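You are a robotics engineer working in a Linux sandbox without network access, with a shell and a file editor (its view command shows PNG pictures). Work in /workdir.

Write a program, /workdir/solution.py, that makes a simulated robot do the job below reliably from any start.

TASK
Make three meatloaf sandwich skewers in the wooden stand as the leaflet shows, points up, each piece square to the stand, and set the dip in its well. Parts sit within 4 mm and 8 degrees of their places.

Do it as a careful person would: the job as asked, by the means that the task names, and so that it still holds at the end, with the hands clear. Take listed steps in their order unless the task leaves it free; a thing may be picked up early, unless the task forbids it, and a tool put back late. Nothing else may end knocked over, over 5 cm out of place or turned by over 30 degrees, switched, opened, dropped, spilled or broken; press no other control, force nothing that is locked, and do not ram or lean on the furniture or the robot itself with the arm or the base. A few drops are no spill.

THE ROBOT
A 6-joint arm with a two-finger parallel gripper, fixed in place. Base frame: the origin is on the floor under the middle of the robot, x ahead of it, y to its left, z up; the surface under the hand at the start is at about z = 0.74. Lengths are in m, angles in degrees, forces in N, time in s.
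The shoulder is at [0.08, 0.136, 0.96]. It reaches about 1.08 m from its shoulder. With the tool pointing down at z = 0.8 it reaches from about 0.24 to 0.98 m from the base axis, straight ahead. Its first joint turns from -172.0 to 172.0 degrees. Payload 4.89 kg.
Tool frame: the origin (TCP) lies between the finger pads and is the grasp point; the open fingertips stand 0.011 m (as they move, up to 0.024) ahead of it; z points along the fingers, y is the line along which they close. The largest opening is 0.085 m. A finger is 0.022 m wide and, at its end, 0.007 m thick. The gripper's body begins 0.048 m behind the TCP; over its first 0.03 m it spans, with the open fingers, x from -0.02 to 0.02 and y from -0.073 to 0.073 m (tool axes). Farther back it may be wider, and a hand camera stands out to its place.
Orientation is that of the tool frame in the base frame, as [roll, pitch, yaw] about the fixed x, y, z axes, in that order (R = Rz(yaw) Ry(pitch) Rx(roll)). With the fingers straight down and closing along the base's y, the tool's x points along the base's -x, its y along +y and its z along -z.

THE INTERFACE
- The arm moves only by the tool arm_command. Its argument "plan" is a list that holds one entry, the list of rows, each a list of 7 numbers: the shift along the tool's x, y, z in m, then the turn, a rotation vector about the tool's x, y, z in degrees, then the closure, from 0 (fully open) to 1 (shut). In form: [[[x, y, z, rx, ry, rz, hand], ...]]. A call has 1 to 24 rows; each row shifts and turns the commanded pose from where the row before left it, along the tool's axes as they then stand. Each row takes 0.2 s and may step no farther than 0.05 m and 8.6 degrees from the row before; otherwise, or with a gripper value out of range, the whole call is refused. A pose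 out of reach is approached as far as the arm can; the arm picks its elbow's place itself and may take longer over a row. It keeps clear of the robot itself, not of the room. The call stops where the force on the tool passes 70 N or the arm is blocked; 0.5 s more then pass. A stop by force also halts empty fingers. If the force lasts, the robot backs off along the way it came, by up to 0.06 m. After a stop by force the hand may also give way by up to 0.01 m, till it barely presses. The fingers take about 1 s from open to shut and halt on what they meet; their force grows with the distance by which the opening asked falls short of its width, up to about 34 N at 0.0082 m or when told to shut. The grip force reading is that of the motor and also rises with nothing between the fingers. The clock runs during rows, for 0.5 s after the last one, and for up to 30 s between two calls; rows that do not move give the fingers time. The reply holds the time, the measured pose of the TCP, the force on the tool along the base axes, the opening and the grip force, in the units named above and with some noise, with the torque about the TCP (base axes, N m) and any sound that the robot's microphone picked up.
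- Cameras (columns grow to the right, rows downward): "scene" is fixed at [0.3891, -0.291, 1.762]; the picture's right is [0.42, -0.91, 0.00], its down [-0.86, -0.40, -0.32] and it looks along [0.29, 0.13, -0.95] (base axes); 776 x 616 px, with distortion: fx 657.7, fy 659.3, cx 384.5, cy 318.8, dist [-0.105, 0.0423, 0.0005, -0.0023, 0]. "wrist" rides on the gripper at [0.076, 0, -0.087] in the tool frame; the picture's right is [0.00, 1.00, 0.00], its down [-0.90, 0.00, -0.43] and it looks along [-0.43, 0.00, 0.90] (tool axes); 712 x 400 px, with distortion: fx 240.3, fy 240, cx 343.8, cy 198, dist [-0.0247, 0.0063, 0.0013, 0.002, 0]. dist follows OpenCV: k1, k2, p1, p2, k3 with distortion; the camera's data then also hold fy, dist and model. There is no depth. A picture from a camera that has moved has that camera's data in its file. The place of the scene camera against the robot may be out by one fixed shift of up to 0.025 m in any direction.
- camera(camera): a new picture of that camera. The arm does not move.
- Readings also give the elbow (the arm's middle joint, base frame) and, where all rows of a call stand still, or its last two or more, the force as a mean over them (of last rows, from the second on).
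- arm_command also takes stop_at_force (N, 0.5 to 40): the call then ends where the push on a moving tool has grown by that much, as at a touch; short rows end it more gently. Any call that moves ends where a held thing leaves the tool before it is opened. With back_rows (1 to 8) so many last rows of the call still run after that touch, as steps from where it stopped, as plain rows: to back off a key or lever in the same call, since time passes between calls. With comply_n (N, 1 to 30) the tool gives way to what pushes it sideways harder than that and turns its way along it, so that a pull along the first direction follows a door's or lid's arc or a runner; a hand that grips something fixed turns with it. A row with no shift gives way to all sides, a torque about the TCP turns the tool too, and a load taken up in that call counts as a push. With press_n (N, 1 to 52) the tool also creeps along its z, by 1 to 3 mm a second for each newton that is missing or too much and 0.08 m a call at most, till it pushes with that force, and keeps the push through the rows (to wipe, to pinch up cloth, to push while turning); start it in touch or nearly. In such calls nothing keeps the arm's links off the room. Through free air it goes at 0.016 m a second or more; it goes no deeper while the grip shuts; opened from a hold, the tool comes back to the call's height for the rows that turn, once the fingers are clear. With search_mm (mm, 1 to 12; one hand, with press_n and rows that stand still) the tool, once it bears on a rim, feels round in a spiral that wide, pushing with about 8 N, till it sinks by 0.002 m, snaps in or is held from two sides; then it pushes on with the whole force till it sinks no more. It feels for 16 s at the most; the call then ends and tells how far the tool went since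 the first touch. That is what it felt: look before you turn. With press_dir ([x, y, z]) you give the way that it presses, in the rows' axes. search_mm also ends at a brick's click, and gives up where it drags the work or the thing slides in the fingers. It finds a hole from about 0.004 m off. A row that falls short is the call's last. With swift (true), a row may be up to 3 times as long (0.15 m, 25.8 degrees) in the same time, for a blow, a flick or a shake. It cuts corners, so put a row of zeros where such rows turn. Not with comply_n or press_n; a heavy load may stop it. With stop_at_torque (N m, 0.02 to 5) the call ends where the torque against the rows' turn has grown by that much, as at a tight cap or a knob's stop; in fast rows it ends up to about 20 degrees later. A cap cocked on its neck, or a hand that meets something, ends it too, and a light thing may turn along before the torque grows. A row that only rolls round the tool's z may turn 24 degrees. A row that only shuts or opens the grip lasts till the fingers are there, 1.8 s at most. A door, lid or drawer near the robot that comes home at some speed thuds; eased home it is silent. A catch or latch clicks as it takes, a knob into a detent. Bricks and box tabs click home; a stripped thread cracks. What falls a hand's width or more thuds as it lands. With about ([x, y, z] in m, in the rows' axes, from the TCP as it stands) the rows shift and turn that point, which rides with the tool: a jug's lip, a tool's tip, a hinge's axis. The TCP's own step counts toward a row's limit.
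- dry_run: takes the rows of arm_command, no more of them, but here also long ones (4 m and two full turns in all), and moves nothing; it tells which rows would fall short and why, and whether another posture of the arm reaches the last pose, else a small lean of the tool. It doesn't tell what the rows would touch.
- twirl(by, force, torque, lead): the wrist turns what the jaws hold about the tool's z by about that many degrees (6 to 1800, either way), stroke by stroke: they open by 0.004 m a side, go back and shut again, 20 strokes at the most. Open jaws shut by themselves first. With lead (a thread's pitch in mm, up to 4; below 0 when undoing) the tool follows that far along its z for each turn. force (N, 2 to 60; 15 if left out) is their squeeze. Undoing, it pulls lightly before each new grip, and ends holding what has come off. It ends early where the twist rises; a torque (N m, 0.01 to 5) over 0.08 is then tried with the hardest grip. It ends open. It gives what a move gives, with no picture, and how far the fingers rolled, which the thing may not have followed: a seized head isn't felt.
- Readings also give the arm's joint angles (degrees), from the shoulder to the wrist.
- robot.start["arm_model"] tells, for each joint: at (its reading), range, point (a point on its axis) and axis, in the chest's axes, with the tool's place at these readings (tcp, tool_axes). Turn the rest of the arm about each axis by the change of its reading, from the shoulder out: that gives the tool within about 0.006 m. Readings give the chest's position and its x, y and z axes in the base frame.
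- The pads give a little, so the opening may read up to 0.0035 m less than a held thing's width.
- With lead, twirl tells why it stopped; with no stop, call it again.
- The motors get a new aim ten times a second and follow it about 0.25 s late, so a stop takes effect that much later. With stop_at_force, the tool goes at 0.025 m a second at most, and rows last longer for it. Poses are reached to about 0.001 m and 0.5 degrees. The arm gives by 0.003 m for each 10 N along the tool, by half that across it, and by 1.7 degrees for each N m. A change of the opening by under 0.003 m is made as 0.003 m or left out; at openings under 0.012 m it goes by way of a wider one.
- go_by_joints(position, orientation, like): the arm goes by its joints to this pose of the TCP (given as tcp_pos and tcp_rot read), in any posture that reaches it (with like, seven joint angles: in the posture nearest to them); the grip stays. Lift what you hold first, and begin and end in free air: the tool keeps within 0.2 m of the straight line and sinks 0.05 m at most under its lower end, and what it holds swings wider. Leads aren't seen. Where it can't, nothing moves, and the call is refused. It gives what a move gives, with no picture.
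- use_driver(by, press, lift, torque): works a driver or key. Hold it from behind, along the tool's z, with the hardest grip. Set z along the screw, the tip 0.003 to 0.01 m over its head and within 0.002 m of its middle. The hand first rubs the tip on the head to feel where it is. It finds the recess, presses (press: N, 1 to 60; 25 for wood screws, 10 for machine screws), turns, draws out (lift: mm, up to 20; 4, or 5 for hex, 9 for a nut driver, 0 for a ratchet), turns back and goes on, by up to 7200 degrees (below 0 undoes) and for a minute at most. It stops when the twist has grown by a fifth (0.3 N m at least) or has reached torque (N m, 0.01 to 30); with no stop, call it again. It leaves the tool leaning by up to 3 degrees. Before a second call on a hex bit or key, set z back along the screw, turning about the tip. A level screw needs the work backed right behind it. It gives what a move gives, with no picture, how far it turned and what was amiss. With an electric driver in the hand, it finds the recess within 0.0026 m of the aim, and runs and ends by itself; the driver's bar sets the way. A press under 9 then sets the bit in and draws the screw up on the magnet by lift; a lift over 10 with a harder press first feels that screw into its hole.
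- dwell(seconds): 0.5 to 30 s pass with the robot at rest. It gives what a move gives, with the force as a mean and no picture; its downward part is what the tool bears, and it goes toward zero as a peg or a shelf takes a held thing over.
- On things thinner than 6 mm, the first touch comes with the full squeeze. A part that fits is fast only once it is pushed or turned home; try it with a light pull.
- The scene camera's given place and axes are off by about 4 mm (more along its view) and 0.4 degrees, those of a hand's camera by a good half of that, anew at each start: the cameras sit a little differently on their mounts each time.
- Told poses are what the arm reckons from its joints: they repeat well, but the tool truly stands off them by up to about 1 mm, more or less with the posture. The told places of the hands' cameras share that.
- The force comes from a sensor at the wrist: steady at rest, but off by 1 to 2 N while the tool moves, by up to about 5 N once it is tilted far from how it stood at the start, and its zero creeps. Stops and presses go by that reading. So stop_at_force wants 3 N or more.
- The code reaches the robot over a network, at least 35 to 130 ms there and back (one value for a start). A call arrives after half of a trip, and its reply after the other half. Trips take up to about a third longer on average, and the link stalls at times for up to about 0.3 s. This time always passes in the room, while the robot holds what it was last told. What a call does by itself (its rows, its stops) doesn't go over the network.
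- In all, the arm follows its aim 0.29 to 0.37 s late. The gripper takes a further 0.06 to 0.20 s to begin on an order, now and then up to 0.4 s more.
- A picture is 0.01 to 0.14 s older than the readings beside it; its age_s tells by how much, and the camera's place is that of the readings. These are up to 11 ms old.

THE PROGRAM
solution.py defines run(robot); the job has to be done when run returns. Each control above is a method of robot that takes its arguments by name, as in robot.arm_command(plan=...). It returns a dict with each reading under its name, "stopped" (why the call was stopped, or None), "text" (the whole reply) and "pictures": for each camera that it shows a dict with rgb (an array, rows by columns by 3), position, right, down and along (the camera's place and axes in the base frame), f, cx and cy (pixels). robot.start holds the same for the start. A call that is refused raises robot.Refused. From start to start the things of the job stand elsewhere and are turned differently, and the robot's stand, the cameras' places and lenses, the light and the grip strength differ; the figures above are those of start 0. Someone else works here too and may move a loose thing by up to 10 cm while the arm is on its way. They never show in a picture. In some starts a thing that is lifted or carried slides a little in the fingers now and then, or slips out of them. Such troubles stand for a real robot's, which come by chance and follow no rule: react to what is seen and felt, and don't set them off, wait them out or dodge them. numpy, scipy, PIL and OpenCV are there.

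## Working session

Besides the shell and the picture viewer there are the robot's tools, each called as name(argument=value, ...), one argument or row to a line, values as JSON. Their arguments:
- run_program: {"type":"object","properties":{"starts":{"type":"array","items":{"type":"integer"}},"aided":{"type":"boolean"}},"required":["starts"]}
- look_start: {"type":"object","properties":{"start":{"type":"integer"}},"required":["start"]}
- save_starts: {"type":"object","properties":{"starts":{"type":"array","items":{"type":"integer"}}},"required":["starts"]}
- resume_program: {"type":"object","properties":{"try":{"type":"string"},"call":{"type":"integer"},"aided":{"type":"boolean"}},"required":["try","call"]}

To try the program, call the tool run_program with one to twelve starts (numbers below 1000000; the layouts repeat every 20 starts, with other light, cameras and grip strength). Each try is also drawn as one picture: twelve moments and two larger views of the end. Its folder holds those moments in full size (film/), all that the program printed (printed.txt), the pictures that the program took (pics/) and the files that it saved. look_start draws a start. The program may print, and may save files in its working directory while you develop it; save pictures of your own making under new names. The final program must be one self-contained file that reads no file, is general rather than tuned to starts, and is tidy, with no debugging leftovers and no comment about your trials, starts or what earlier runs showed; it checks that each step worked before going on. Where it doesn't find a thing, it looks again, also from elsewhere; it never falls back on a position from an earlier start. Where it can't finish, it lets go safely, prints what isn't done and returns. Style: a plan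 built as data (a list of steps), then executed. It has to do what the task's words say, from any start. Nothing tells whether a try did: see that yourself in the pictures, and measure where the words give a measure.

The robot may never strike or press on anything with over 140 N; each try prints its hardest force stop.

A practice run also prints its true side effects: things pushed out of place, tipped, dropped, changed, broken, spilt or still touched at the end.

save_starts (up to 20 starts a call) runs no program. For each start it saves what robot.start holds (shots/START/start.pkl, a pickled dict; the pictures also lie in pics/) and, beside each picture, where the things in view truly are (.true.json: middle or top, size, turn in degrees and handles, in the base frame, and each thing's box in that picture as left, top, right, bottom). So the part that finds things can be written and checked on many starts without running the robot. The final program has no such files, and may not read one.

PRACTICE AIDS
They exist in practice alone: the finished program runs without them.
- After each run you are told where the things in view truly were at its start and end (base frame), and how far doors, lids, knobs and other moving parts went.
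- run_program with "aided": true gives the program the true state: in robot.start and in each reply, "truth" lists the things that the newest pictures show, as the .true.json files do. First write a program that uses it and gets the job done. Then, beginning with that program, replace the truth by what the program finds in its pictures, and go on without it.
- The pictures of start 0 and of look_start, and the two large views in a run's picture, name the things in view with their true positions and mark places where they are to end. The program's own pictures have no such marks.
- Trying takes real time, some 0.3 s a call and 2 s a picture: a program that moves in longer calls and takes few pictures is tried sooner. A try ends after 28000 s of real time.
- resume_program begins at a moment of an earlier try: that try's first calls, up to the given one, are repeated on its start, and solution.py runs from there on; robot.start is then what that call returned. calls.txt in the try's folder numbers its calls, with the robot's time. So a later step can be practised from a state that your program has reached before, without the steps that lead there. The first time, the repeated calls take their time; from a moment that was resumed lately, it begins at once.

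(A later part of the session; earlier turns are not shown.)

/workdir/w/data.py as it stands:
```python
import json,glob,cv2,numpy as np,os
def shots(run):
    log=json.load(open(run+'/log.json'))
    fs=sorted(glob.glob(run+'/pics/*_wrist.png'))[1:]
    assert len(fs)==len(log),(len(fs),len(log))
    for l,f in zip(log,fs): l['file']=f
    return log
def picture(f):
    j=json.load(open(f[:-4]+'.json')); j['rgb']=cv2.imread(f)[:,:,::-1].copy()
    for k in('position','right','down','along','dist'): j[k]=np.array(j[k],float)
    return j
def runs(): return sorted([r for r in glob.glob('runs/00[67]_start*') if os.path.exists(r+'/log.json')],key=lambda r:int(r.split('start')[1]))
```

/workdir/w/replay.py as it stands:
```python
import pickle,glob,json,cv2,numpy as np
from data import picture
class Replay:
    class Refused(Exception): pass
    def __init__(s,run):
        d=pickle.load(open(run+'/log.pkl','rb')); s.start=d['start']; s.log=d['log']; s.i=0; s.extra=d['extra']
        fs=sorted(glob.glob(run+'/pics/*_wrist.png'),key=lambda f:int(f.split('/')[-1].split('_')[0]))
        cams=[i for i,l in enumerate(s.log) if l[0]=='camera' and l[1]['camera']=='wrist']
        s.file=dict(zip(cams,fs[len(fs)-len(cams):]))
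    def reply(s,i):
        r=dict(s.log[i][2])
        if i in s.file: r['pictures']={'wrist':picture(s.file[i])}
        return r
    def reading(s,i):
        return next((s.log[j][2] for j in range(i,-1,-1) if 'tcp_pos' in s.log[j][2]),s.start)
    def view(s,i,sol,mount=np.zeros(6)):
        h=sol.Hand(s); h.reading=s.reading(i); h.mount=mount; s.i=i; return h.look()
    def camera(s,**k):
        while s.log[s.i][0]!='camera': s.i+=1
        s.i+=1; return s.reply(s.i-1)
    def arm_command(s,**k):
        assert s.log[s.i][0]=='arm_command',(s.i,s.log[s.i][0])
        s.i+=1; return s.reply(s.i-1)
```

```bash
cd /workdir && sed -n 360,710p src/f_job.py
```

```text
                self.take(*self.choose(kind))
            if abs(self.hand.slant) < kind.slant:
                return
            self.lay_down()
        raise Trouble(f"the {kind.name} cannot be taken straight enough")

    def roomiest(self, top, yaws):
        """Of the given turns for the held thing at a place, the one that leaves the hand most room."""
        blocks = [block for block in self.obstacles() if block is not self.stand and flat_distance(block.top, top) > 0.01]

        def merit(axes):
            pose = self.hand.pose_for(top, axes)
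            room = self.room(hand_points(self.hand.opening + 0.012), *pose, blocks)
            reached = in_reach(*pose) and in_reach(pose[0] + UP * 0.08, pose[1])
            return min(room, 0.015) - 1e-5 * abs(heading(pose[1]) - heading(self.hand.axes)) - (not reached)

        return max((self.stand.axes @ turn("z", yaw) for yaw in yaws), key=merit)

    def bring_over(self, mouth, yaws=range(-180, 180, 15)):
        """Hold the load upright a little above a hole."""
        height = self.hand.load.size[2]
        axes = self.roomiest(mouth + UP * (height - 0.02), yaws)
        self.travel(*self.hand.pose_for(mouth + UP * (height + 0.018), axes))

    def sink(self, mouth, depth):
        """Lower the held thing into the hole under it; tells whether it went in.

        Where it lands on the rim it is lifted and set down a little aside, as rubbing would drag the stand.
        """
        hand = self.hand
        across = unit(at_height(hand.axes[:, 1], 0.0))

        def foot():
            held = hand.to_base(hand.load)
            return held.point(z=-held.size[2]) - mouth

        for along_pads, across_pads in PROBES:
            aim = along_pads * np.cross(across, UP) + across_pads * across + UP * 0.003
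            for _ in range(3):
                if np.linalg.norm(aim - foot()) > 0.0004 and not hand.shift(aim - foot(), step=0.004, force=TOUCH):
                    hand.load.top = hand.load.top - hand.axes.T @ UP * foot()[2]       # it hangs lower than was noted
                    hand.shift(UP * 0.003, step=0.004)
            start = foot() #DBG
            if hand.shift(-UP * (foot()[2] + 0.005), step=CREEP, force=TOUCH):
                hand.shift(-UP * (foot()[2] + depth - 0.0005), step=0.002, force=TOUCH)
            dbg('sunk', (along_pads, across_pads), start * 1000, foot() * 1000, hand.reading['force'])
            if foot()[2] < -0.35 * depth:
                return True
            hand.shift(UP * max(0.004, 0.003 - foot()[2]), step=0.004)
        hand.shift(UP * 0.015)
        return False

    def leave(self, opening):
        """Let go of a thing that stands in a hole and draw the hand off it."""
        self.hand.release(opening)
        self.hand.shift(UP * (SKEWER_GRIP + 0.04), step=0.015)

    # ---- step: find the stand and calibrate the camera on it

    def locate_stand(self):
        hand = self.hand
        hand.move(at_height(hand.position, max(hand.position[2], LOOKOUTS[0][2] - 0.04)))
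        for lookout in LOOKOUTS:
            hand.move(lookout, pointing_down(0))
            rough = find_stand(hand.look())
            if rough is not None:
                hand.move(rough.point(z=LOOK_HEIGHT + 0.02), pointing_down(rough.yaw))
                stand = orient_stand(hand.look(), rough)
                if stand is not None:
                    break
                hand.move(at_height(hand.position, lookout[2]))
        else:
            raise Trouble("the stand is not to be seen")
        views = []
        for x, y, z, yaw, pitch in CALIBRATION_POSES:
            pose = stand_holes(stand)[1] + rough.axes @ [x, y, z], pointing_down(rough.yaw + yaw, pitch)
            if in_reach(*pose):
                hand.move(*pose)
                views.append(hand.look())
        result = calibrate(views, stand)
        if result is None:
            raise Trouble("the holes of the stand do not show clearly")
        hand.mount, self.stand = result
        dbg('stand', self.stand.top, self.stand.yaw, hand.mount[:3] * 1000, np.degrees(hand.mount[3:]))

    def stand_is_known(self):
        return self.stand is not None

    # ---- step: map the board

    def map_board(self):
        views = []
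        for places in SURVEYS:
            views += self.survey_views(places)
            self.board = find_board(views, self.stand)
            self.rack = self.board and find_rack(views, self.stand, self.board)
            if self.rack is not None:
                break
        else:
            raise Trouble("the board with the rack of skewers is not to be seen")
        self.cast = colour_cast(views, self.board)
        self.take_stock(views)
        dbg('stock', len(self.things), [kind.name for kind in self.missing()], self.cast, self.stand.local(self.rack.top))
        if self.missing():
            self.look_everywhere(views)
        self.clutter = Clutter(views, self.board, self.things)

    def board_is_mapped(self):
        return self.clutter is not None

    # ---- step: stand a skewer in the stand

    def take_skewer(self):
        """Take the next skewer from the rack, or from wherever it has got to."""
        slot, *self.racked = RACK_SLOTS[len(self.shafts):]
        pivot = self.rack.point(y=slot * RACK_PITCH, z=-RACK_SIZE[2] / 2)
        views = self.views_of(pivot + UP * 0.05, ROUND_SKEWER)
        if not self.shows_stand(views):
            self.refind_stand()
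        shaft = fit_shaft(views, pivot, self.rack.top[2] + 0.006, self.board.top[2] + SKEWER.height - SKEWER_POINT, 0.004)
        if shaft is None or not self.take_from_rack(shaft):
            self.take_stray(self.search_stray())

    def take_from_rack(self, shaft):
        """Draw a skewer out of the rack; tells whether the fingers got hold of it."""
        hand, axes = self.hand, pointing_down(self.rack.yaw)
        slope = axes[:2, 0] * (shaft.slope @ axes[:2, 0])      # the jaws take out the rest of the lean
        skewer = Block.of(SKEWER, Shaft(shaft.pivot, slope).at(self.board.top[2] + SKEWER.height), tipped((-slope[1], slope[0])))
        grip = skewer.point(z=-SKEWER_GRIP)
        hand.set_opening(SKEWER_OPENING)
        self.travel(grip + UP * (SKEWER_GRIP + 0.04), axes)
        if not (hand.move(grip, step=0.005, force=TOUCH) and hand.close_on(SKEWER)):
            self.leave(SKEWER_OPENING)
            return False
        hand.hold(skewer)
        hand.shift(UP * (RACK_SIZE[2] + 0.02), step=0.008)
        return True

    def search_stray(self):
        """Look for a skewer that is neither in its slot nor in its hole, and then at it from close by."""
        places = [thing.middle for thing in self.things if thing.kind is SKEWER]
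        self.things = [thing for thing in self.things if thing.kind is not SKEWER]
        self.hand.set_opening(FULL_OPENING)
        for place in places + [self.stand.point(x, y) for x, y in STRAY_SEARCH]:
            place = at_height(place, self.stand.top[2])
            skewer = find_stray(self.views_of(place, BESIDE + FURTHER), place, [self.board, *self.obstacles()], self.clutter)
            if skewer is not None:
                break
        else:
            raise Trouble("the skewer is not to be seen")
        self.things.append(skewer)
        if skewer.axes[2, 2] < STEEP:
            offsets = [self.stand.axes[:, :2].T @ skewer.axes @ [0.0, across, along] for along, across in ROUND_STRAY]
            views = self.views_of(skewer.middle, offsets, skewer.middle[2] - self.stand.top[2] + 0.045)
            self.things[-1], support = fit_stray(views, shaft_line(skewer))
            dbg('stray', skewer.middle, skewer.tilt, '->', self.things[-1].middle, self.things[-1].axes[:, 2], self.things[-1].tilt, support)
            if support < 0.2:
                raise Trouble("the skewer does not show clearly")
        return self.things[-1]

    def stray_grasp(self, skewer):
        """A grasp by which a skewer can be stood up, or else one by which it can be laid elsewhere; or None."""
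        blocks = [self.board, *(block for block in self.obstacles() if block is not skewer)]
        best = None
        for spin, pitch in product((0, 180), (0, 25, -25, 40, -40, 50, -50, 70, -70, 90, -90, 110, -110)):
            axes = skewer.axes @ pointing_down(spin, pitch)
            past = np.cross(axes[:, 1], skewer.axes[:, 2])
            past *= np.copysign(1.0, past @ axes[:, 2])
            corner = axes @ [np.copysign(PAD_HALF_WIDTH, past @ axes[:, 0]) * (abs(pitch) != 90), 0.0, fingertip(SKEWER.width)]
            stands_up = abs(pitch) < SKEWER.slant
            for below, depth, gap in product(np.arange(0.02, 0.065 if stands_up else 0.095, 0.01), (0.008, 0.0025), (0.005, 0.0025)):
                merit = 0.02 * stands_up + 0.3 * depth + gap - 0.03 * abs(below - 0.04) - 2e-5 * abs(pitch) - 4e-6 * abs(heading(axes))
                position = skewer.point(z=-below) + depth * past - corner
                if (axes[2, 2] < -0.6 and (best is None or merit > best.merit)
                        and in_reach(position, axes) and in_reach(position + UP * 0.06, axes)):
                    points = hand_points(SKEWER.width + 2 * gap)
                    spread = [position + UP * 0.003 + aside * axes[:, 1] for aside in (-0.001, 0.001)]
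                    if all(min(self.room(points, spot, axes, blocks), self.ground_gap(points, spot, axes)) > 0.001 for spot in spread):
                        best = Grasp(position, axes, SKEWER.width + 2 * gap, merit)
        return best

    def take_stray(self, skewer):
        """Come down astride a skewer until the fingertips feel what it lies on, and lift it."""
        hand, grasp = self.hand, self.stray_grasp(skewer)
        if grasp is None:
            raise Trouble("the fingers cannot get at the skewer")
        dbg('take stray', grasp.position, heading(grasp.axes), np.degrees(np.arccos(-grasp.axes[:, 2] @ skewer.axes[:, 2])), grasp.opening, grasp.merit)
        way = skewer.axes[:, 2] if skewer.axes[2, 2] > STEEP else UP
        hand.set_opening(grasp.opening)
        self.travel(grasp.position + way * 0.06, grasp.axes)
        if not (hand.move(grasp.position + way * 0.008, step=0.005, force=TOUCH)
                and hand.move(grasp.position - way * 0.002, step=CREEP / 2, force=TOUCH)):
            hand.shift(way * 0.0007)
        dbg('down', (hand.measured()[0] - grasp.position) * 1000)
        if (hand.position - grasp.position) @ way > 0.005 or not hand.close_on(SKEWER):
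            hand.set_opening(grasp.opening)
            hand.shift(way * 0.06)
            raise Trouble("the fingers did not get hold of the skewer")
        hand.hold(skewer)
        self.things.remove(skewer)
        hand.shift(way * 0.04, step=0.006)

    def plant_skewer(self, place):
        self.fetch(SKEWER)
        hole = stand_holes(self.stand)[place]
        self.bring_over(hole)
        seen = centre_dot(self.hand.look(), hole, STAND_HOLE, reach=0.003)
        dbg('hole', None if seen is None else (seen - hole) * 1000)
        if not self.sink(hole if seen is None else seen, STAND_HOLE_DEPTH):
            raise Trouble("the skewer did not go into its hole")
        self.leave(SKEWER_OPENING)

    def skewer_stands(self, place):
        """Look for the skewer in a hole of the stand and note how it leans."""
        for offsets in (ROUND_SKEWER, FURTHER):
            views = self.views_on_stand((0.0, STAND_HOLES[place], 0.055), offsets)
            pivot = self.stand.point(y=STAND_HOLES[place], z=-STAND_HOLE_DEPTH / 2)
            shaft = fit_shaft(views, pivot, self.stack_top(place)[2] + 0.005, self.point_z - SKEWER_POINT, 0.0012)
            if shaft is not None:
                self.shafts[place] = shaft
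                return True
            if offsets is ROUND_SKEWER:
                self.refind_stand()
        return False

    # ---- step: thread a piece

    def pierce(self, place, axes):
        """Bring the held piece over a skewer's point and down until the point is through."""
        hand, height = self.hand, self.hand.load.size[2]
        point = self.shafts[place].at(self.point_z)
        self.travel(*hand.pose_for(point + UP * (height + 0.016), axes))
        hand.check_load()
        hand.move(*hand.pose_for(point + UP * (height + 0.003), axes), step=0.006)
        if not (hand.move(*hand.pose_for(point + UP * (height - 0.006), axes), step=CREEP, force=TOUCH)
                and hand.move(*hand.pose_for(point + UP * 0.001, axes), step=0.002, force=TOUCH)
                and hand.load_stays()):
            hand.shift(UP * (height + 0.015), step=0.004)
            raise Trouble("the piece did not go over the skewer's point")

    def thread(self, place, level, kind):
        hand = self.hand
        if len(self.stacks[place]) > level:
            return self.square_up(self.stacks[place][level])
        if not self.skewer_stands(place):
            raise Trouble("the skewer is not to be seen")
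        self.fetch(kind)
        top = self.stack_top(place) + UP * kind.height
        axes = self.roomiest(top + UP * 0.01, (90, -90))
        self.pierce(place, axes)
        position, _ = hand.pose_for(top + UP * 0.0008, axes)
        position[2] = max(position[2], self.point_z - PALM + 0.002)
        hand.load = None                                    # the skewer keeps it from here on
        self.stacks[place].append(Block.of(kind, top, axes))
        if hand.move(position + UP * 0.004, step=0.004, force=TOUCH):
            hand.move(position, step=CREEP, force=TOUCH)
        dbg('release', (hand.measured()[0] - position) * 1000, hand.reading['force'])
        hand.set_opening(kind.width + 0.008)
        hand.shift(UP * (self.point_z + 0.035 - hand.position[2]), step=0.02)

    def askew(self, piece):
        return 0.0 if piece.is_round else wrap(piece.yaw - self.stand.yaw, 90)

    def square_up(self, piece):
        """Turn a piece on its skewer until it is square to the stand."""
        hand, askew = self.hand, self.askew(piece)
        if abs(askew) < SQUARE_ENOUGH:
            return
        grasp = self.best_grasp(piece)
        if grasp is None:
            raise Trouble(f"the fingers cannot get at the {piece.kind.name} to turn it")
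        hover = grasp.position + UP * (self.point_z + 0.01 - piece.top[2])
        hand.set_opening(grasp.opening)
        self.travel(hover, grasp.axes)
        self.close_round(piece, grasp, hover)
        position, axes = hand.pose_for(piece.top + UP * 0.001, turn("z", heading(hand.axes) - askew))
        hand.load = None
        hand.move(position, axes, step=0.002, force=TOUCH)
        hand.set_opening(grasp.opening)
        hand.shift(hover - grasp.position)

    def is_accounted_for(self, kind):
        """Whether all things of a kind are known to be somewhere, if need be after a search."""
        if kind in self.missing():
            self.look_everywhere()
        return kind not in self.missing()

    def piece_is_on(self, place, level, kind):
        """Look for a piece at its level of a stack; tells whether it lies there, square to the stand."""
        stack = self.stacks[place]
        if len(stack) == level and self.is_accounted_for(kind):
            return False
        spot = 0.0, STAND_HOLES[place], sum(piece.size[2] for piece in (*stack[:level], kind))
        for offsets in (BESIDE, FURTHER):
            views = self.views_on_stand(spot, offsets)
            piece = fit_stacked(views, kind, self.stand.point(*spot), self.cast)
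            if piece is not None:
                stack[level:] = [piece]
                return abs(self.askew(piece)) < SQUARE_ENOUGH
        if len(stack) > level:
            piece = stack.pop()
            if not self.is_accounted_for(kind):
                stack.append(piece)
        return False

    # ---- step: set the dip in its well

    def set_dip(self):
        self.fetch(DIP)
        well = self.stand.point(y=STAND_WELL)
        self.bring_over(well, (90, -90))
        self.hand.check_load()
        if not self.sink(well, WELL_DEPTH):
            raise Trouble("the pot did not go into the well")
        self.leave(DIP.width + 0.010)

    def dip_is_in(self):
        spot = 0.0, STAND_WELL, DIP.height - WELL_DEPTH
        for offsets in (ROUND_SKEWER, FURTHER):
            views = self.views_on_stand(spot, offsets)
            pot, support = fit_pot(views, self.stand.point(*spot))
            dbg('pot', (pot.top - self.stand.point(*spot)) * 1000, pot.tilt, support)
            if support > 0.35 and np.linalg.norm(pot.top - self.stand.point(*spot)) < 0.004 and pot.tilt < 6:
                return True
            if offsets is ROUND_SKEWER:
                self.refind_stand()
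        return False

    # ---- step: take the hand away

    def withdraw(self):
        self.travel(self.stand.point(x=-0.10, z=SURVEY_HEIGHT), pointing_down(self.stand.yaw))

    def let_go(self):
        """Set down what is still held, just where it is, and raise the hand."""
        hand = self.hand
        if hand.load is not None:
            hand.shift(UP * (TABLE_Z - hand.position[2]), step=0.003, force=TOUCH)
            hand.release(hand.opening + 0.014)
        hand.move(drawn_in(at_height(hand.position, LOOKOUTS[0][2]), hand.axes))

    def hand_is_clear(self):
        return self.hand.load is None and self.hand.measured()[0][2] > self.point_z + 0.1
```

```bash
cd /workdir && for r in runs/017_*; do echo $r; grep  "END" $r/full.txt; ls $r; done; cat w/show.py
```

```text
runs/017_start41
END {(0.659, 0.006, 0.808, 2), (0.66, -0.136, 0.808, 0), (0.66, -0.065, 0.808, 0)}
calls.txt
film
film.png
full.txt
log.pkl
pics
printed.txt
solution.py
runs/017_start42
END {(0.61, -0.166, 0.808, 0), (0.611, -0.239, 0.808, 2), (0.611, -0.093, 0.808, 0)}
calls.txt
film
film.png
full.txt
log.pkl
pics
printed.txt
solution.py
runs/017_start47
END {(0.709, 0.056, 0.808, 2), (0.709, -0.016, 0.808, 2), (0.709, -0.086, 0.808, 1)}
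calls.txt
film
film.png
full.txt
log.pkl
pics
printed.txt
solution.py
runs/017_start50
END {(0.608, -0.094, 0.808, 2), (0.611, -0.166, 0.808, 2), (0.612, -0.237, 0.808, 2)}
calls.txt
film
film.png
full.txt
log.pkl
pics
printed.txt
solution.py
import sys,pickle,numpy as np
r=sys.argv[1]; a,b=int(sys.argv[2]),int(sys.argv[3]); name=sys.argv[4] if len(sys.argv)>4 else None
sys.path.insert(0,'w')
from replay import Replay
R=Replay(r)
for i in range(a,min(b+1,len(R.log))):
    n,k,v=R.log[i]
    if n=='arm_command': print(i,len(k['plan'][0]),'rows ask %.1f'%((1-k['plan'][0][-1][6])*85),{x:y for x,y in k.items() if x!='plan'},v['clock'],v['tcp_pos'],v['force'],v['width'],v['finger_force'],(v['stopped'] or '')[:70],{x:v[x] for x in v if 'sound' in x and v[x]})
    else: print(i,n,R.file.get(i,'').split('/')[-1],[(t['name'][:6],t['centre'],t['size'],t['yaw'],t.get('tilt')) for t in v.get('truth',[]) if name and name in t['name']])
```

```bash
cd /workdir && ls runs/017_start41/film runs/017_start41/pics | tail -30; cat w/replay.py
```

```text
320_wrist.json
320_wrist.png
322_wrist.json
322_wrist.png
326_wrist.json
326_wrist.png
328_wrist.json
328_wrist.png
330_wrist.json
330_wrist.png
332_wrist.json
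332_wrist.png
334_wrist.json
334_wrist.png
338_wrist.json
338_wrist.png
342_wrist.json
342_wrist.png
346_wrist.json
346_wrist.png
350_wrist.json
350_wrist.png
365_wrist.json
365_wrist.png
373_wrist.json
373_wrist.png
375_wrist.json
375_wrist.png
377_wrist.json
377_wrist.png
import pickle,glob,json,cv2,numpy as np
from data import picture
class Replay:
    class Refused(Exception): pass
    def __init__(s,run):
        d=pickle.load(open(run+'/log.pkl','rb')); s.start=d['start']; s.log=d['log']; s.i=0; s.extra=d['extra']
        fs=sorted(glob.glob(run+'/pics/*_wrist.png'),key=lambda f:int(f.split('/')[-1].split('_')[0]))
        cams=[i for i,l in enumerate(s.log) if l[0]=='camera' and l[1]['camera']=='wrist']
        s.file=dict(zip(cams,fs[len(fs)-len(cams):]))
    def reply(s,i):
        r=dict(s.log[i][2])
        if i in s.file: r['pictures']={'wrist':picture(s.file[i])}
        return r
    def reading(s,i):
        return next((s.log[j][2] for j in range(i,-1,-1) if 'tcp_pos' in s.log[j][2]),s.start)
    def view(s,i,sol,mount=np.zeros(6)):
        h=sol.Hand(s); h.reading=s.reading(i); h.mount=mount; s.i=i; return h.look()
    def camera(s,**k):
        while s.log[s.i][0]!='camera': s.i+=1
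        s.i+=1; return s.reply(s.i-1)
    def arm_command(s,**k):
        assert s.log[s.i][0]=='arm_command',(s.i,s.log[s.i][0])
        s.i+=1; return s.reply(s.i-1)
```

```bash
cd /workdir && python3 - <<'E'
import cv2,glob,numpy as np
rows=[]
for r in sorted(glob.glob('runs/017_*')):
    fs=sorted(glob.glob(r+'/pics/*_wrist.png'),key=lambda f:int(f.split('/')[-1].split('_')[0]))
    im=cv2.imread(fs[-3]); rows.append(im)
M=np.vstack([np.hstack(rows[:2]),np.hstack(rows[2:])])
cv2.imwrite('w/v.png',M)
E
```

```text
(no output)
```

View /workdir/w/v.png

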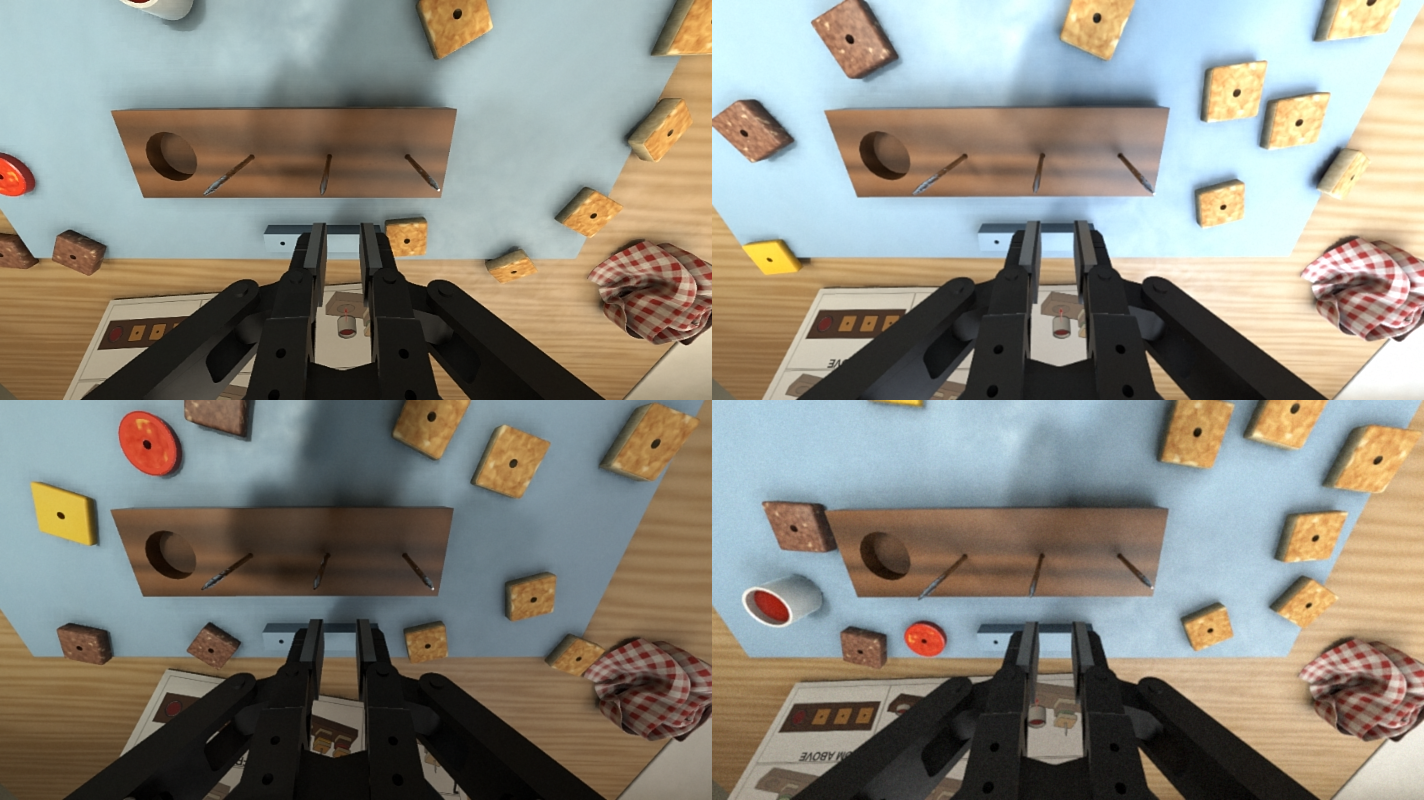

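run_program(
  starts=[42,44,48,49,52,58],
  aided=true,
)

```text
start 42: the program ran to its end; ended at 935 s after 672 calls; force stops 0; side effects: none; picture: runs/018_start42/film.png
truly, at the start (base frame, m): dip pot middle [0.546, -0.591, 0.759], turned 45.0 degrees; toast square middle [0.557, 0.005, 0.759], turned 98.0 degrees; toast square middle [0.503, -0.121, 0.759], turned -21.0 degrees; steel skewer middle [0.71, -0.131, 0.804], turned -90.0 degrees; meatloaf square middle [0.515, -0.319, 0.76], turned 112.0 degrees; tomato slice middle [0.641, -0.655, 0.745], turned -159.0 degrees; toast square middle [0.67, 0.026, 0.759], turned 107.0 degrees; toast square middle [0.582, 0.071, 0.759], turned 100.0 degrees; steel skewer middle [0.71, -0.176, 0.804], turned -90.0 degrees; meatloaf square middle [0.588, -0.448, 0.76], turned 26.0 degrees; cheese square middle [0.744, -0.513, 0.757], turned -84.0 degrees; toast square middle [0.492, 0.087, 0.759], turned 6.0 degrees; toast square middle [0.636, 0.148, 0.758], turned -112.0 degrees; steel skewer middle [0.71, -0.221, 0.804], turned -90.0 degrees; meatloaf square middle [0.446, -0.515, 0.76], turned -56.0 degrees; cucumber slice middle [0.534, -0.522, 0.757], turned -175.0 degrees
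truly, at the end (base frame, m): dip pot middle [0.609, -0.312, 0.775], turned 119.0 degrees; toast square middle [0.61, -0.236, 0.823], turned 90.0 degrees; toast square middle [0.61, -0.236, 0.783], turned -91.0 degrees; steel skewer middle [0.61, -0.093, 0.808], turned -91.0 degrees; meatloaf square middle [0.609, -0.092, 0.798], turned -180.0 degrees; tomato slice middle [0.609, -0.093, 0.811], turned 116.0 degrees; toast square middle [0.611, -0.167, 0.783], turned -180.0 degrees; toast square middle [0.61, -0.166, 0.823], turned 90.0 degrees; steel skewer middle [0.609, -0.166, 0.808], turned -90.0 degrees; meatloaf square middle [0.61, -0.165, 0.798], turned 90.0 degrees; cheese square middle [0.609, -0.166, 0.811], turned 0.0 degrees; toast square middle [0.609, -0.093, 0.783], turned 91.0 degrees; toast square middle [0.61, -0.093, 0.823], turned -90.0 degrees; steel skewer middle [0.61, -0.237, 0.808], turned -90.0 degrees; meatloaf square middle [0.611, -0.237, 0.798], turned 0.0 degrees; cucumber slice middle [0.61, -0.237, 0.811], turned 137.0 degrees
672 The three skewers and the dip are in the stand.

start 44: the program ran to its end; ended at 881 s after 655 calls; force stops 0; side effects: none; picture: runs/018_start44/film.png
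truly, at the start (base frame, m): dip pot middle [0.465, -0.169, 0.771], turned -136.0 degrees; toast square middle [0.467, 0.184, 0.759], turned 10.0 degrees; toast square middle [0.436, 0.265, 0.759], turned 63.0 degrees; steel skewer middle [0.66, 0.019, 0.804], turned -90.0 degrees; meatloaf square middle [0.426, -0.094, 0.76], turned 67.0 degrees; tomato slice middle [0.576, -0.413, 0.754], turned 71.0 degrees; toast square middle [0.598, 0.138, 0.759], turned 68.0 degrees; toast square middle [0.55, 0.288, 0.759], turned -167.0 degrees; steel skewer middle [0.66, -0.026, 0.804], turned -90.0 degrees; meatloaf square middle [0.449, -0.392, 0.76], turned 178.0 degrees; cheese square middle [0.675, -0.398, 0.757], turned -41.0 degrees; toast square middle [0.458, 0.083, 0.759], turned -36.0 degrees; toast square middle [0.673, 0.176, 0.759], turned 57.0 degrees; steel skewer middle [0.66, -0.071, 0.804], turned -90.0 degrees; meatloaf square middle [0.678, -0.216, 0.76], turned 90.0 degrees; cucumber slice middle [0.474, -0.26, 0.757], turned -135.0 degrees
truly, at the end (base frame, m): dip pot middle [0.559, -0.164, 0.775], turned 139.0 degrees; toast square middle [0.559, 0.057, 0.783], turned 90.0 degrees; toast square middle [0.56, -0.086, 0.783], turned 1.0 degrees; steel skewer middle [0.56, 0.057, 0.808], turned -90.0 degrees; meatloaf square middle [0.56, -0.088, 0.798], turned 0.0 degrees; tomato slice middle [0.561, 0.057, 0.811], turned 43.0 degrees; toast square middle [0.56, -0.087, 0.823], turned 90.0 degrees; toast square middle [0.56, -0.014, 0.783], turned -90.0 degrees; steel skewer middle [0.561, -0.016, 0.808], turned -90.0 degrees; meatloaf square middle [0.561, -0.016, 0.798], turned 90.0 degrees; cheese square middle [0.561, -0.015, 0.811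], turned -90.0 degrees; toast square middle [0.56, -0.014, 0.823], turned -90.0 degrees; toast square middle [0.559, 0.058, 0.823], turned 0.0 degrees; steel skewer middle [0.56, -0.087, 0.808], turned -90.0 degrees; meatloaf square middle [0.56, 0.058, 0.798], turned 0.0 degrees; cucumber slice middle [0.559, -0.088, 0.811], turned -52.0 degrees
146 thread toast on skewer 1 as layer 1: the toast is not where it was
655 The three skewers and the dip are in the stand.

start 48: the program ran to its end; ended at 936 s after 716 calls; force stops 0; side effects: none; picture: runs/018_start48/film.png
truly, at the start (base frame, m): dip pot middle [0.522, -0.228, 0.771], turned -84.0 degrees; toast square middle [0.764, 0.112, 0.755], turned -25.0 degrees; toast square middle [0.507, 0.095, 0.759], turned -88.0 degrees; steel skewer middle [0.71, -0.131, 0.804], turned -90.0 degrees; meatloaf square middle [0.593, -0.434, 0.76], turned -17.0 degrees; tomato slice middle [0.708, -0.428, 0.757], turned -146.0 degrees; toast square middle [0.505, -0.037, 0.759], turned 94.0 degrees; toast square middle [0.6, 0.062, 0.759], turned 26.0 degrees; steel skewer middle [0.71, -0.176, 0.804], turned -90.0 degrees; meatloaf square middle [0.474, -0.296, 0.76], turned 64.0 degrees; cheese square middle [0.701, -0.651, 0.745], turned 153.0 degrees; toast square middle [0.652, -0.012, 0.759], turned 177.0 degrees; toast square middle [0.689, -0.086, 0.759], turned 87.0 degrees; steel skewer middle [0.71, -0.221, 0.804], turned -90.0 degrees; meatloaf square middle [0.532, -0.573, 0.755], turned -30.0 degrees; cucumber slice middle [0.704, -0.51, 0.757], turned -91.0 degrees
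truly, at the end (base frame, m): dip pot middle [0.611, -0.314, 0.775], turned -162.0 degrees; toast square middle [0.611, -0.237, 0.783], turned -90.0 degrees; toast square middle [0.611, -0.092, 0.783], turned 0.0 degrees; steel skewer middle [0.61, -0.093, 0.808], turned -89.0 degrees; meatloaf square middle [0.611, -0.092, 0.798], turned -90.0 degrees; tomato slice middle [0.61, -0.094, 0.811], turned -63.0 degrees; toast square middle [0.611, -0.165, 0.783], turned 180.0 degrees; toast square middle [0.61, -0.094, 0.823], turned 90.0 degrees; steel skewer middle [0.61, -0.164, 0.808], turned -91.0 degrees; meatloaf square middle [0.61, -0.164, 0.798], turned 0.0 degrees; cheese square middle [0.611, -0.165, 0.811], turned 90.0 degrees; toast square middle [0.611, -0.164, 0.823], turned -180.0 degrees; toast square middle [0.611, -0.237, 0.823], turned -180.0 degrees; steel skewer middle [0.61, -0.237, 0.808], turned -90.0 degrees; meatloaf square middle [0.61, -0.236, 0.798], turned -90.0 degrees; cucumber slice middle [0.611, -0.237, 0.811], turned -8.0 degrees
261 thread meatloaf on skewer 1 as layer 2: the meatloaf is not where it was
624 thread toast on skewer 3 as layer 4: the toast slipped out of the fingers
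716 The three skewers and the dip are in the stand.

start 49: the program ran to its end; ended at 886 s after 635 calls; force stops 0; side effects: none; picture: runs/018_start49/film.png
truly, at the start (base frame, m): dip pot middle [0.56, -0.111, 0.771], turned -20.0 degrees; toast square middle [0.548, 0.05, 0.759], turned -161.0 degrees; toast square middle [0.767, 0.082, 0.759], turned -166.0 degrees; steel skewer middle [0.76, -0.032, 0.804], turned -90.0 degrees; meatloaf square middle [0.577, -0.323, 0.76], turned 25.0 degrees; tomato slice middle [0.575, -0.533, 0.745], turned -11.0 degrees; toast square middle [0.645, 0.113, 0.759], turned -94.0 degrees; toast square middle [0.57, -0.023, 0.759], turned 161.0 degrees; steel skewer middle [0.76, -0.077, 0.804], turned -90.0 degrees; meatloaf square middle [0.755, -0.195, 0.76], turned 66.0 degrees; cheese square middle [0.756, -0.52, 0.745], turned -140.0 degrees; toast square middle [0.661, 0.199, 0.759], turned -178.0 degrees; toast square middle [0.795, 0.176, 0.759], turned -50.0 degrees; steel skewer middle [0.76, -0.122, 0.804], turned -90.0 degrees; meatloaf square middle [0.671, -0.298, 0.76], turned 72.0 degrees; cucumber slice middle [0.501, -0.406, 0.757], turned 1.0 degrees
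truly, at the end (base frame, m): dip pot middle [0.659, -0.212, 0.775], turned 55.0 degrees; toast square middle [0.661, -0.065, 0.823], turned -90.0 degrees; toast square middle [0.661, -0.138, 0.783], turned -90.0 degrees; steel skewer middle [0.659, 0.006, 0.808], turned -90.0 degrees; meatloaf square middle [0.66, 0.007, 0.798], turned 90.0 degrees; tomato slice middle [0.66, 0.007, 0.811], turned -97.0 degrees; toast square middle [0.66, -0.065, 0.783], turned -180.0 degrees; toast square middle [0.66, 0.007, 0.823], turned 90.0 degrees; steel skewer middle [0.66, -0.065, 0.808], turned -90.0 degrees; meatloaf square middle [0.661, -0.065, 0.798], turned 90.0 degrees; cheese square middle [0.66, -0.065, 0.811], turned -90.0 degrees; toast square middle [0.66, 0.007, 0.783], turned -89.0 degrees; toast square middle [0.66, -0.138, 0.823], turned 0.0 degrees; steel skewer middle [0.66, -0.137, 0.808], turned -91.0 degrees; meatloaf square middle [0.66, -0.138, 0.798], turned 90.0 degrees; cucumber slice middle [0.66, -0.138, 0.811], turned -81.0 degrees
635 The three skewers and the dip are in the stand.

start 52: the program ran to its end; ended at 938 s after 689 calls; force stops 0; side effects: none; picture: runs/018_start52/film.png
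truly, at the start (base frame, m): dip pot middle [0.444, -0.225, 0.771], turned 18.0 degrees; toast square middle [0.568, 0.125, 0.759], turned 94.0 degrees; toast square middle [0.507, 0.195, 0.759], turned -88.0 degrees; steel skewer middle [0.71, -0.031, 0.804], turned -90.0 degrees; meatloaf square middle [0.659, -0.42, 0.76], turned -115.0 degrees; tomato slice middle [0.494, -0.519, 0.745], turned -15.0 degrees; toast square middle [0.753, 0.196, 0.758], turned -114.0 degrees; toast square middle [0.709, 0.068, 0.759], turned -103.0 degrees; steel skewer middle [0.71, -0.076, 0.804], turned -90.0 degrees; meatloaf square middle [0.707, -0.242, 0.76], turned 143.0 degrees; cheese square middle [0.743, -0.421, 0.757], turned 12.0 degrees; toast square middle [0.491, 0.004, 0.759], turned -32.0 degrees; toast square middle [0.683, 0.195, 0.759], turned -94.0 degrees; steel skewer middle [0.71, -0.121, 0.804], turned -90.0 degrees; meatloaf square middle [0.575, -0.315, 0.76], turned -157.0 degrees; cucumber slice middle [0.497, -0.15, 0.757], turned -37.0 degrees
truly, at the end (base frame, m): dip pot middle [0.611, -0.213, 0.775], turned 99.0 degrees; toast square middle [0.61, -0.138, 0.783], turned 180.0 degrees; toast square middle [0.611, 0.007, 0.783], turned 1.0 degrees; steel skewer middle [0.61, 0.007, 0.808], turned -91.0 degrees; meatloaf square middle [0.61, -0.065, 0.798], turned 180.0 degrees; tomato slice middle [0.61, 0.007, 0.811], turned -95.0 degrees; toast square middle [0.609, -0.064, 0.823], turned 180.0 degrees; toast square middle [0.609, 0.007, 0.823], turned 180.0 degrees; steel skewer middle [0.61, -0.065, 0.808], turned -90.0 degrees; meatloaf square middle [0.61, -0.137, 0.798], turned 90.0 degrees; cheese square middle [0.61, -0.065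, 0.811], turned 90.0 degrees; toast square middle [0.61, -0.137, 0.823], turned -90.0 degrees; toast square middle [0.609, -0.065, 0.783], turned -180.0 degrees; steel skewer middle [0.609, -0.137, 0.808], turned -90.0 degrees; meatloaf square middle [0.61, 0.007, 0.798], turned -90.0 degrees; cucumber slice middle [0.61, -0.137, 0.811], turned -112.0 degrees
344 thread meatloaf on skewer 3 as layer 2: the meatloaf slipped out of the fingers
362 thread meatloaf on skewer 3 as layer 2: the meatloaf is not where it was
689 The three skewers and the dip are in the stand.

start 58: the program ran to its end; ended at 953 s after 679 calls; force stops 0; side effects: none; picture: runs/018_start58/film.png
truly, at the start (base frame, m): dip pot middle [0.552, -0.31, 0.771], turned -99.0 degrees; toast square middle [0.661, 0.0, 0.759], turned -111.0 degrees; toast square middle [0.587, 0.154, 0.756], turned -118.0 degrees; steel skewer middle [0.81, -0.131, 0.804], turned -90.0 degrees; meatloaf square middle [0.542, -0.467, 0.76], turned 11.0 degrees; tomato slice middle [0.687, -0.445, 0.757], turned 25.0 degrees; toast square middle [0.62, -0.093, 0.759], turned 132.0 degrees; toast square middle [0.686, 0.148, 0.758], turned 24.0 degrees; steel skewer middle [0.81, -0.176, 0.804], turned -90.0 degrees; meatloaf square middle [0.801, -0.284, 0.76], turned -135.0 degrees; cheese square middle [0.811, -0.446, 0.757], turned -3.0 degrees; toast square middle [0.786, 0.119, 0.759], turned -121.0 degrees; toast square middle [0.815, -0.064, 0.759], turned 177.0 degrees; steel skewer middle [0.81, -0.221, 0.804], turned -90.0 degrees; meatloaf square middle [0.592, -0.24, 0.76], turned -158.0 degrees; cucumber slice middle [0.815, -0.629, 0.745], turned -109.0 degrees
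truly, at the end (base frame, m): dip pot middle [0.71, -0.313, 0.775], turned -18.0 degrees; toast square middle [0.71, -0.093, 0.783], turned -179.0 degrees; toast square middle [0.71, -0.236, 0.783], turned -180.0 degrees; steel skewer middle [0.71, -0.092, 0.808], turned -90.0 degrees; meatloaf square middle [0.71, -0.093, 0.798], turned 90.0 degrees; tomato slice middle [0.71, -0.093, 0.811], turned 100.0 degrees; toast square middle [0.709, -0.237, 0.823], turned 90.0 degrees; toast square middle [0.71, -0.165, 0.783], turned 92.0 degrees; steel skewer middle [0.71, -0.165, 0.808], turned -90.0 degrees; meatloaf square middle [0.71, -0.236, 0.798], turned -90.0 degrees; cheese square middle [0.71, -0.164, 0.811], turned -90.0 degrees; toast square middle [0.71, -0.093, 0.823], turned -180.0 degrees; toast square middle [0.709, -0.164, 0.823], turned 90.0 degrees; steel skewer middle [0.71, -0.236, 0.808], turned -90.0 degrees; meatloaf square middle [0.71, -0.164, 0.798], turned -90.0 degrees; cucumber slice middle [0.71, -0.236, 0.811], turned 176.0 degrees
374 thread tomato on skewer 1 as layer 3: the tomato is not where it was
679 The three skewers and the dip are in the stand.
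```

View /workdir/runs/018_start52/film.png

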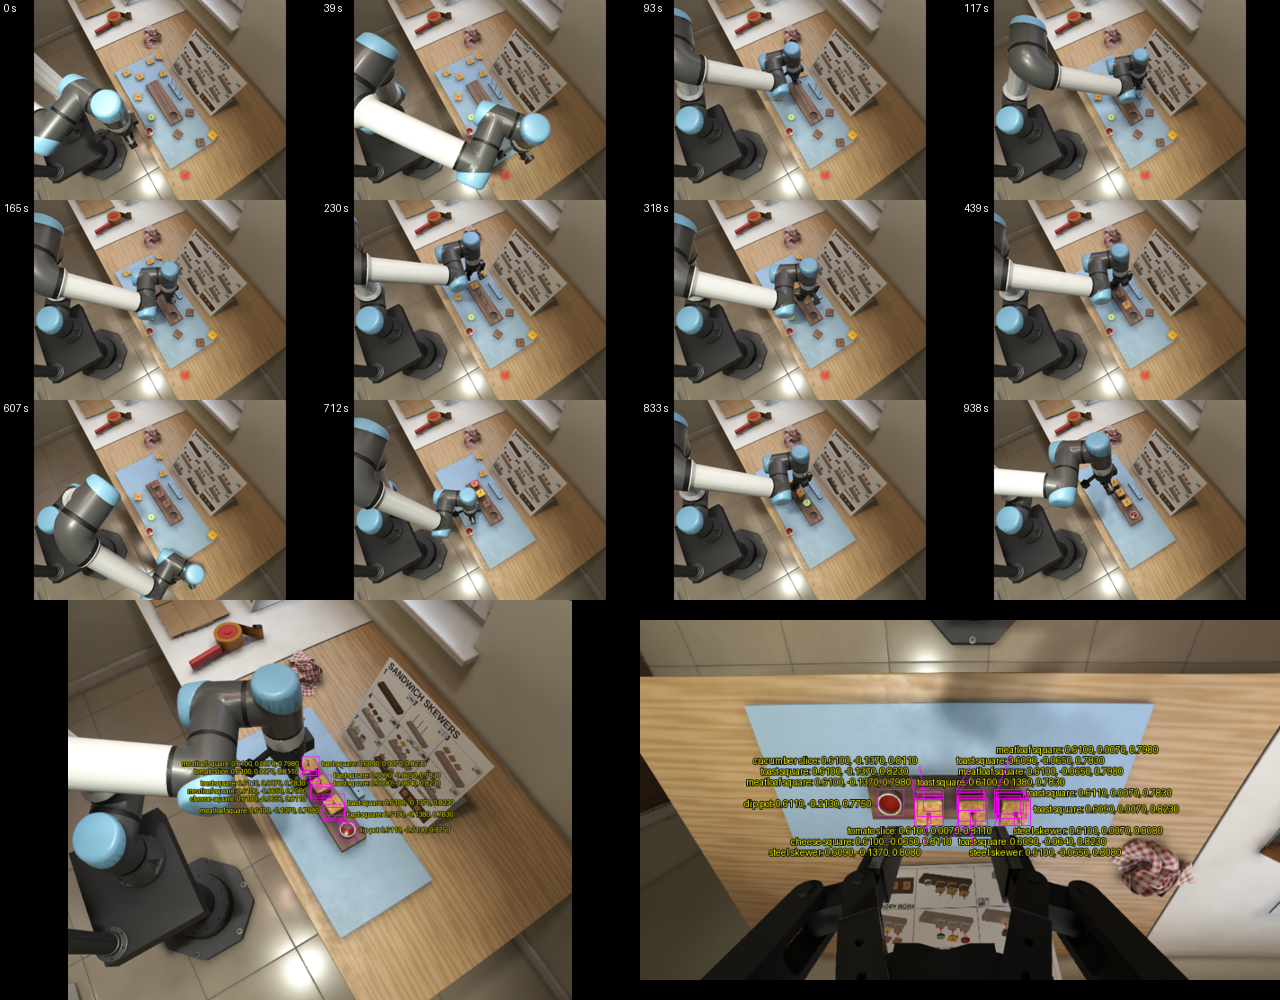

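```bash
cd /workdir; cat runs/018_start52/printed.txt | cut -c1-300; grep -n -B12 -A25 "slipped" runs/018_start52/full.txt | cut -c1-220
```

```text
344 thread meatloaf on skewer 3 as layer 2: the meatloaf slipped out of the fingers
362 thread meatloaf on skewer 3 as layer 2: the meatloaf is not where it was
689 The three skewers and the dip are in the stand.
92-   . 316 release [0.1453 0.161  0.0776] [-0.1, 0.3, 0.6]
93-   . 323 fit_stand [ 0.0625 -0.0625 -0.0938] 0.67
94-   . 323 fit_stacked meatloaf [-0.1313  0.1125 -0.0187] -0.046875 0.63 [125.0615  84.6338  65.1289] 0.01
95-   . 323 STEP thread meatloaf on skewer 3 as layer 2 444.2
96-   . 329 fit_stand [ 0.25   -0.1875  0.    ] 0.66
97-   . 329 shaft [ 0.8 -0.4] [-2.5783  0.    ] [0.3776 0.4601 0.385 ] [0.385  0.4713 0.3857]
98-   . 333 take meatloaf [ 0.7077 -0.2416  0.7678] yaw 53.5 tilt 0.0 heading -36.5 lean 0.0 open 57.0 merit 5.9
99-   . 337 lies_as_known (array([0.375 , 0.1875, 0.    ]), array([0.7068]))
100-   . 341 grip meatloaf 42.3 0.044 4.5 [-0.3, 0.2, 1.9]
101-   . 342 load meatloaf [-0.0944  0.     10.9671] [ 0.2188  0.2812 -0.    ] 4.5
102-   . 343 stopped stopped in row 4: the held thing left the tool; the commande [-0.5, -0.3, 0.2] [ 0.7073 -0.242   0.8107] 0.0429 0.1
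103-   . 344 load meatloaf [ 0.1243  0.2812 10.9671] None 0.1
104:thread meatloaf on skewer 3 as layer 2: the meatloaf slipped out of the fingers
105-   . 344 STEP thread meatloaf on skewer 3 as layer 2 468.0
106-   . 351 fit_stand [ 0.125  -0.3125  0.0187] 0.65
107-   . 351 shaft [ 0.  -0.4] [-2.0626  0.    ] [0.3634 0.489  0.3901] [0.3668 0.4923 0.3913]
108-thread meatloaf on skewer 3 as layer 2: the meatloaf is not where it was
109-   . 379 look_everywhere 9 []
110-   . 379 STEP thread meatloaf on skewer 3 as layer 2 517.4
111-   . 386 fit_stand [ 0.125 -0.25   0.   ] 0.64
112-   . 386 shaft [ 0.4 -0.4] [-2.4064  0.    ] [0.3799 0.4847 0.3547] [0.3846 0.4925 0.3581]
113-   . 390 take meatloaf [ 0.7074 -0.2422  0.7673] yaw 55.0 tilt 0.0 heading -35.0 lean 0.0 open 57.0 merit 5.9
114-   . 394 lies_as_known (array([ 0.3125, -0.0625,  0.    ]), array([0.7003]))
115-   . 398 grip meatloaf 42.3 0.044 4.4 [-0.4, 0.0, 1.8]
116-   . 399 load meatloaf [-0.2331  0.      9.772 ] [ 0.25    0.6875 -0.0004] 4.4
117-   . 401 load meatloaf [0.0169 0.6875 9.7715] [-0.125  -0.1875  0.0002] 4.2
118-   . 406 load meatloaf [-0.1081  0.5     9.7717] [ 0.375   0.1875 -0.0007] 3.9
119-   . 410 load meatloaf [0.2669 0.6875 9.7711] [ 0.0312  0.25   -0.0001] 3.8
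120-   . 412 release [0.6275 0.0842 0.2056] [0.0, 0.3, 0.7]
121-   . 419 fit_stand [-0.375   0.      0.1687] 0.68
122-   . 419 fit_stacked meatloaf [ 0.1547  0.1125 -0.3047] -0.29296875 0.65 [135.9785  90.6055  69.7852] 0.03
123-   . 419 STEP thread tomato on skewer 1 as layer 3 585.5
124-   . 425 fit_stand [0.0938 0.1875 0.0375] 0.72
125-   . 425 shaft [0. 0.] [-0.1719  0.1719] [0.4151 0.4171 0.3595] [0.4175 0.4265 0.3632]
126-   . 429 take tomato [ 0.4947 -0.5194  0.7493] yaw 0.0 tilt 0.0 heading -9.0 lean 0.0 open 58.0 merit 6.0
127-   . 433 lies_as_known (array([0.0625, 0.3125, 0.    ]), array([0.6445]))
128-   . 437 grip tomato 44.1 0.0444 0.9 [-0.2, 0.2, 1.7]
129-   . 438 load tomato [-0.0014 -0.     14.2417] [ 0.1875  0.0625 -0.0007] 0.9
```

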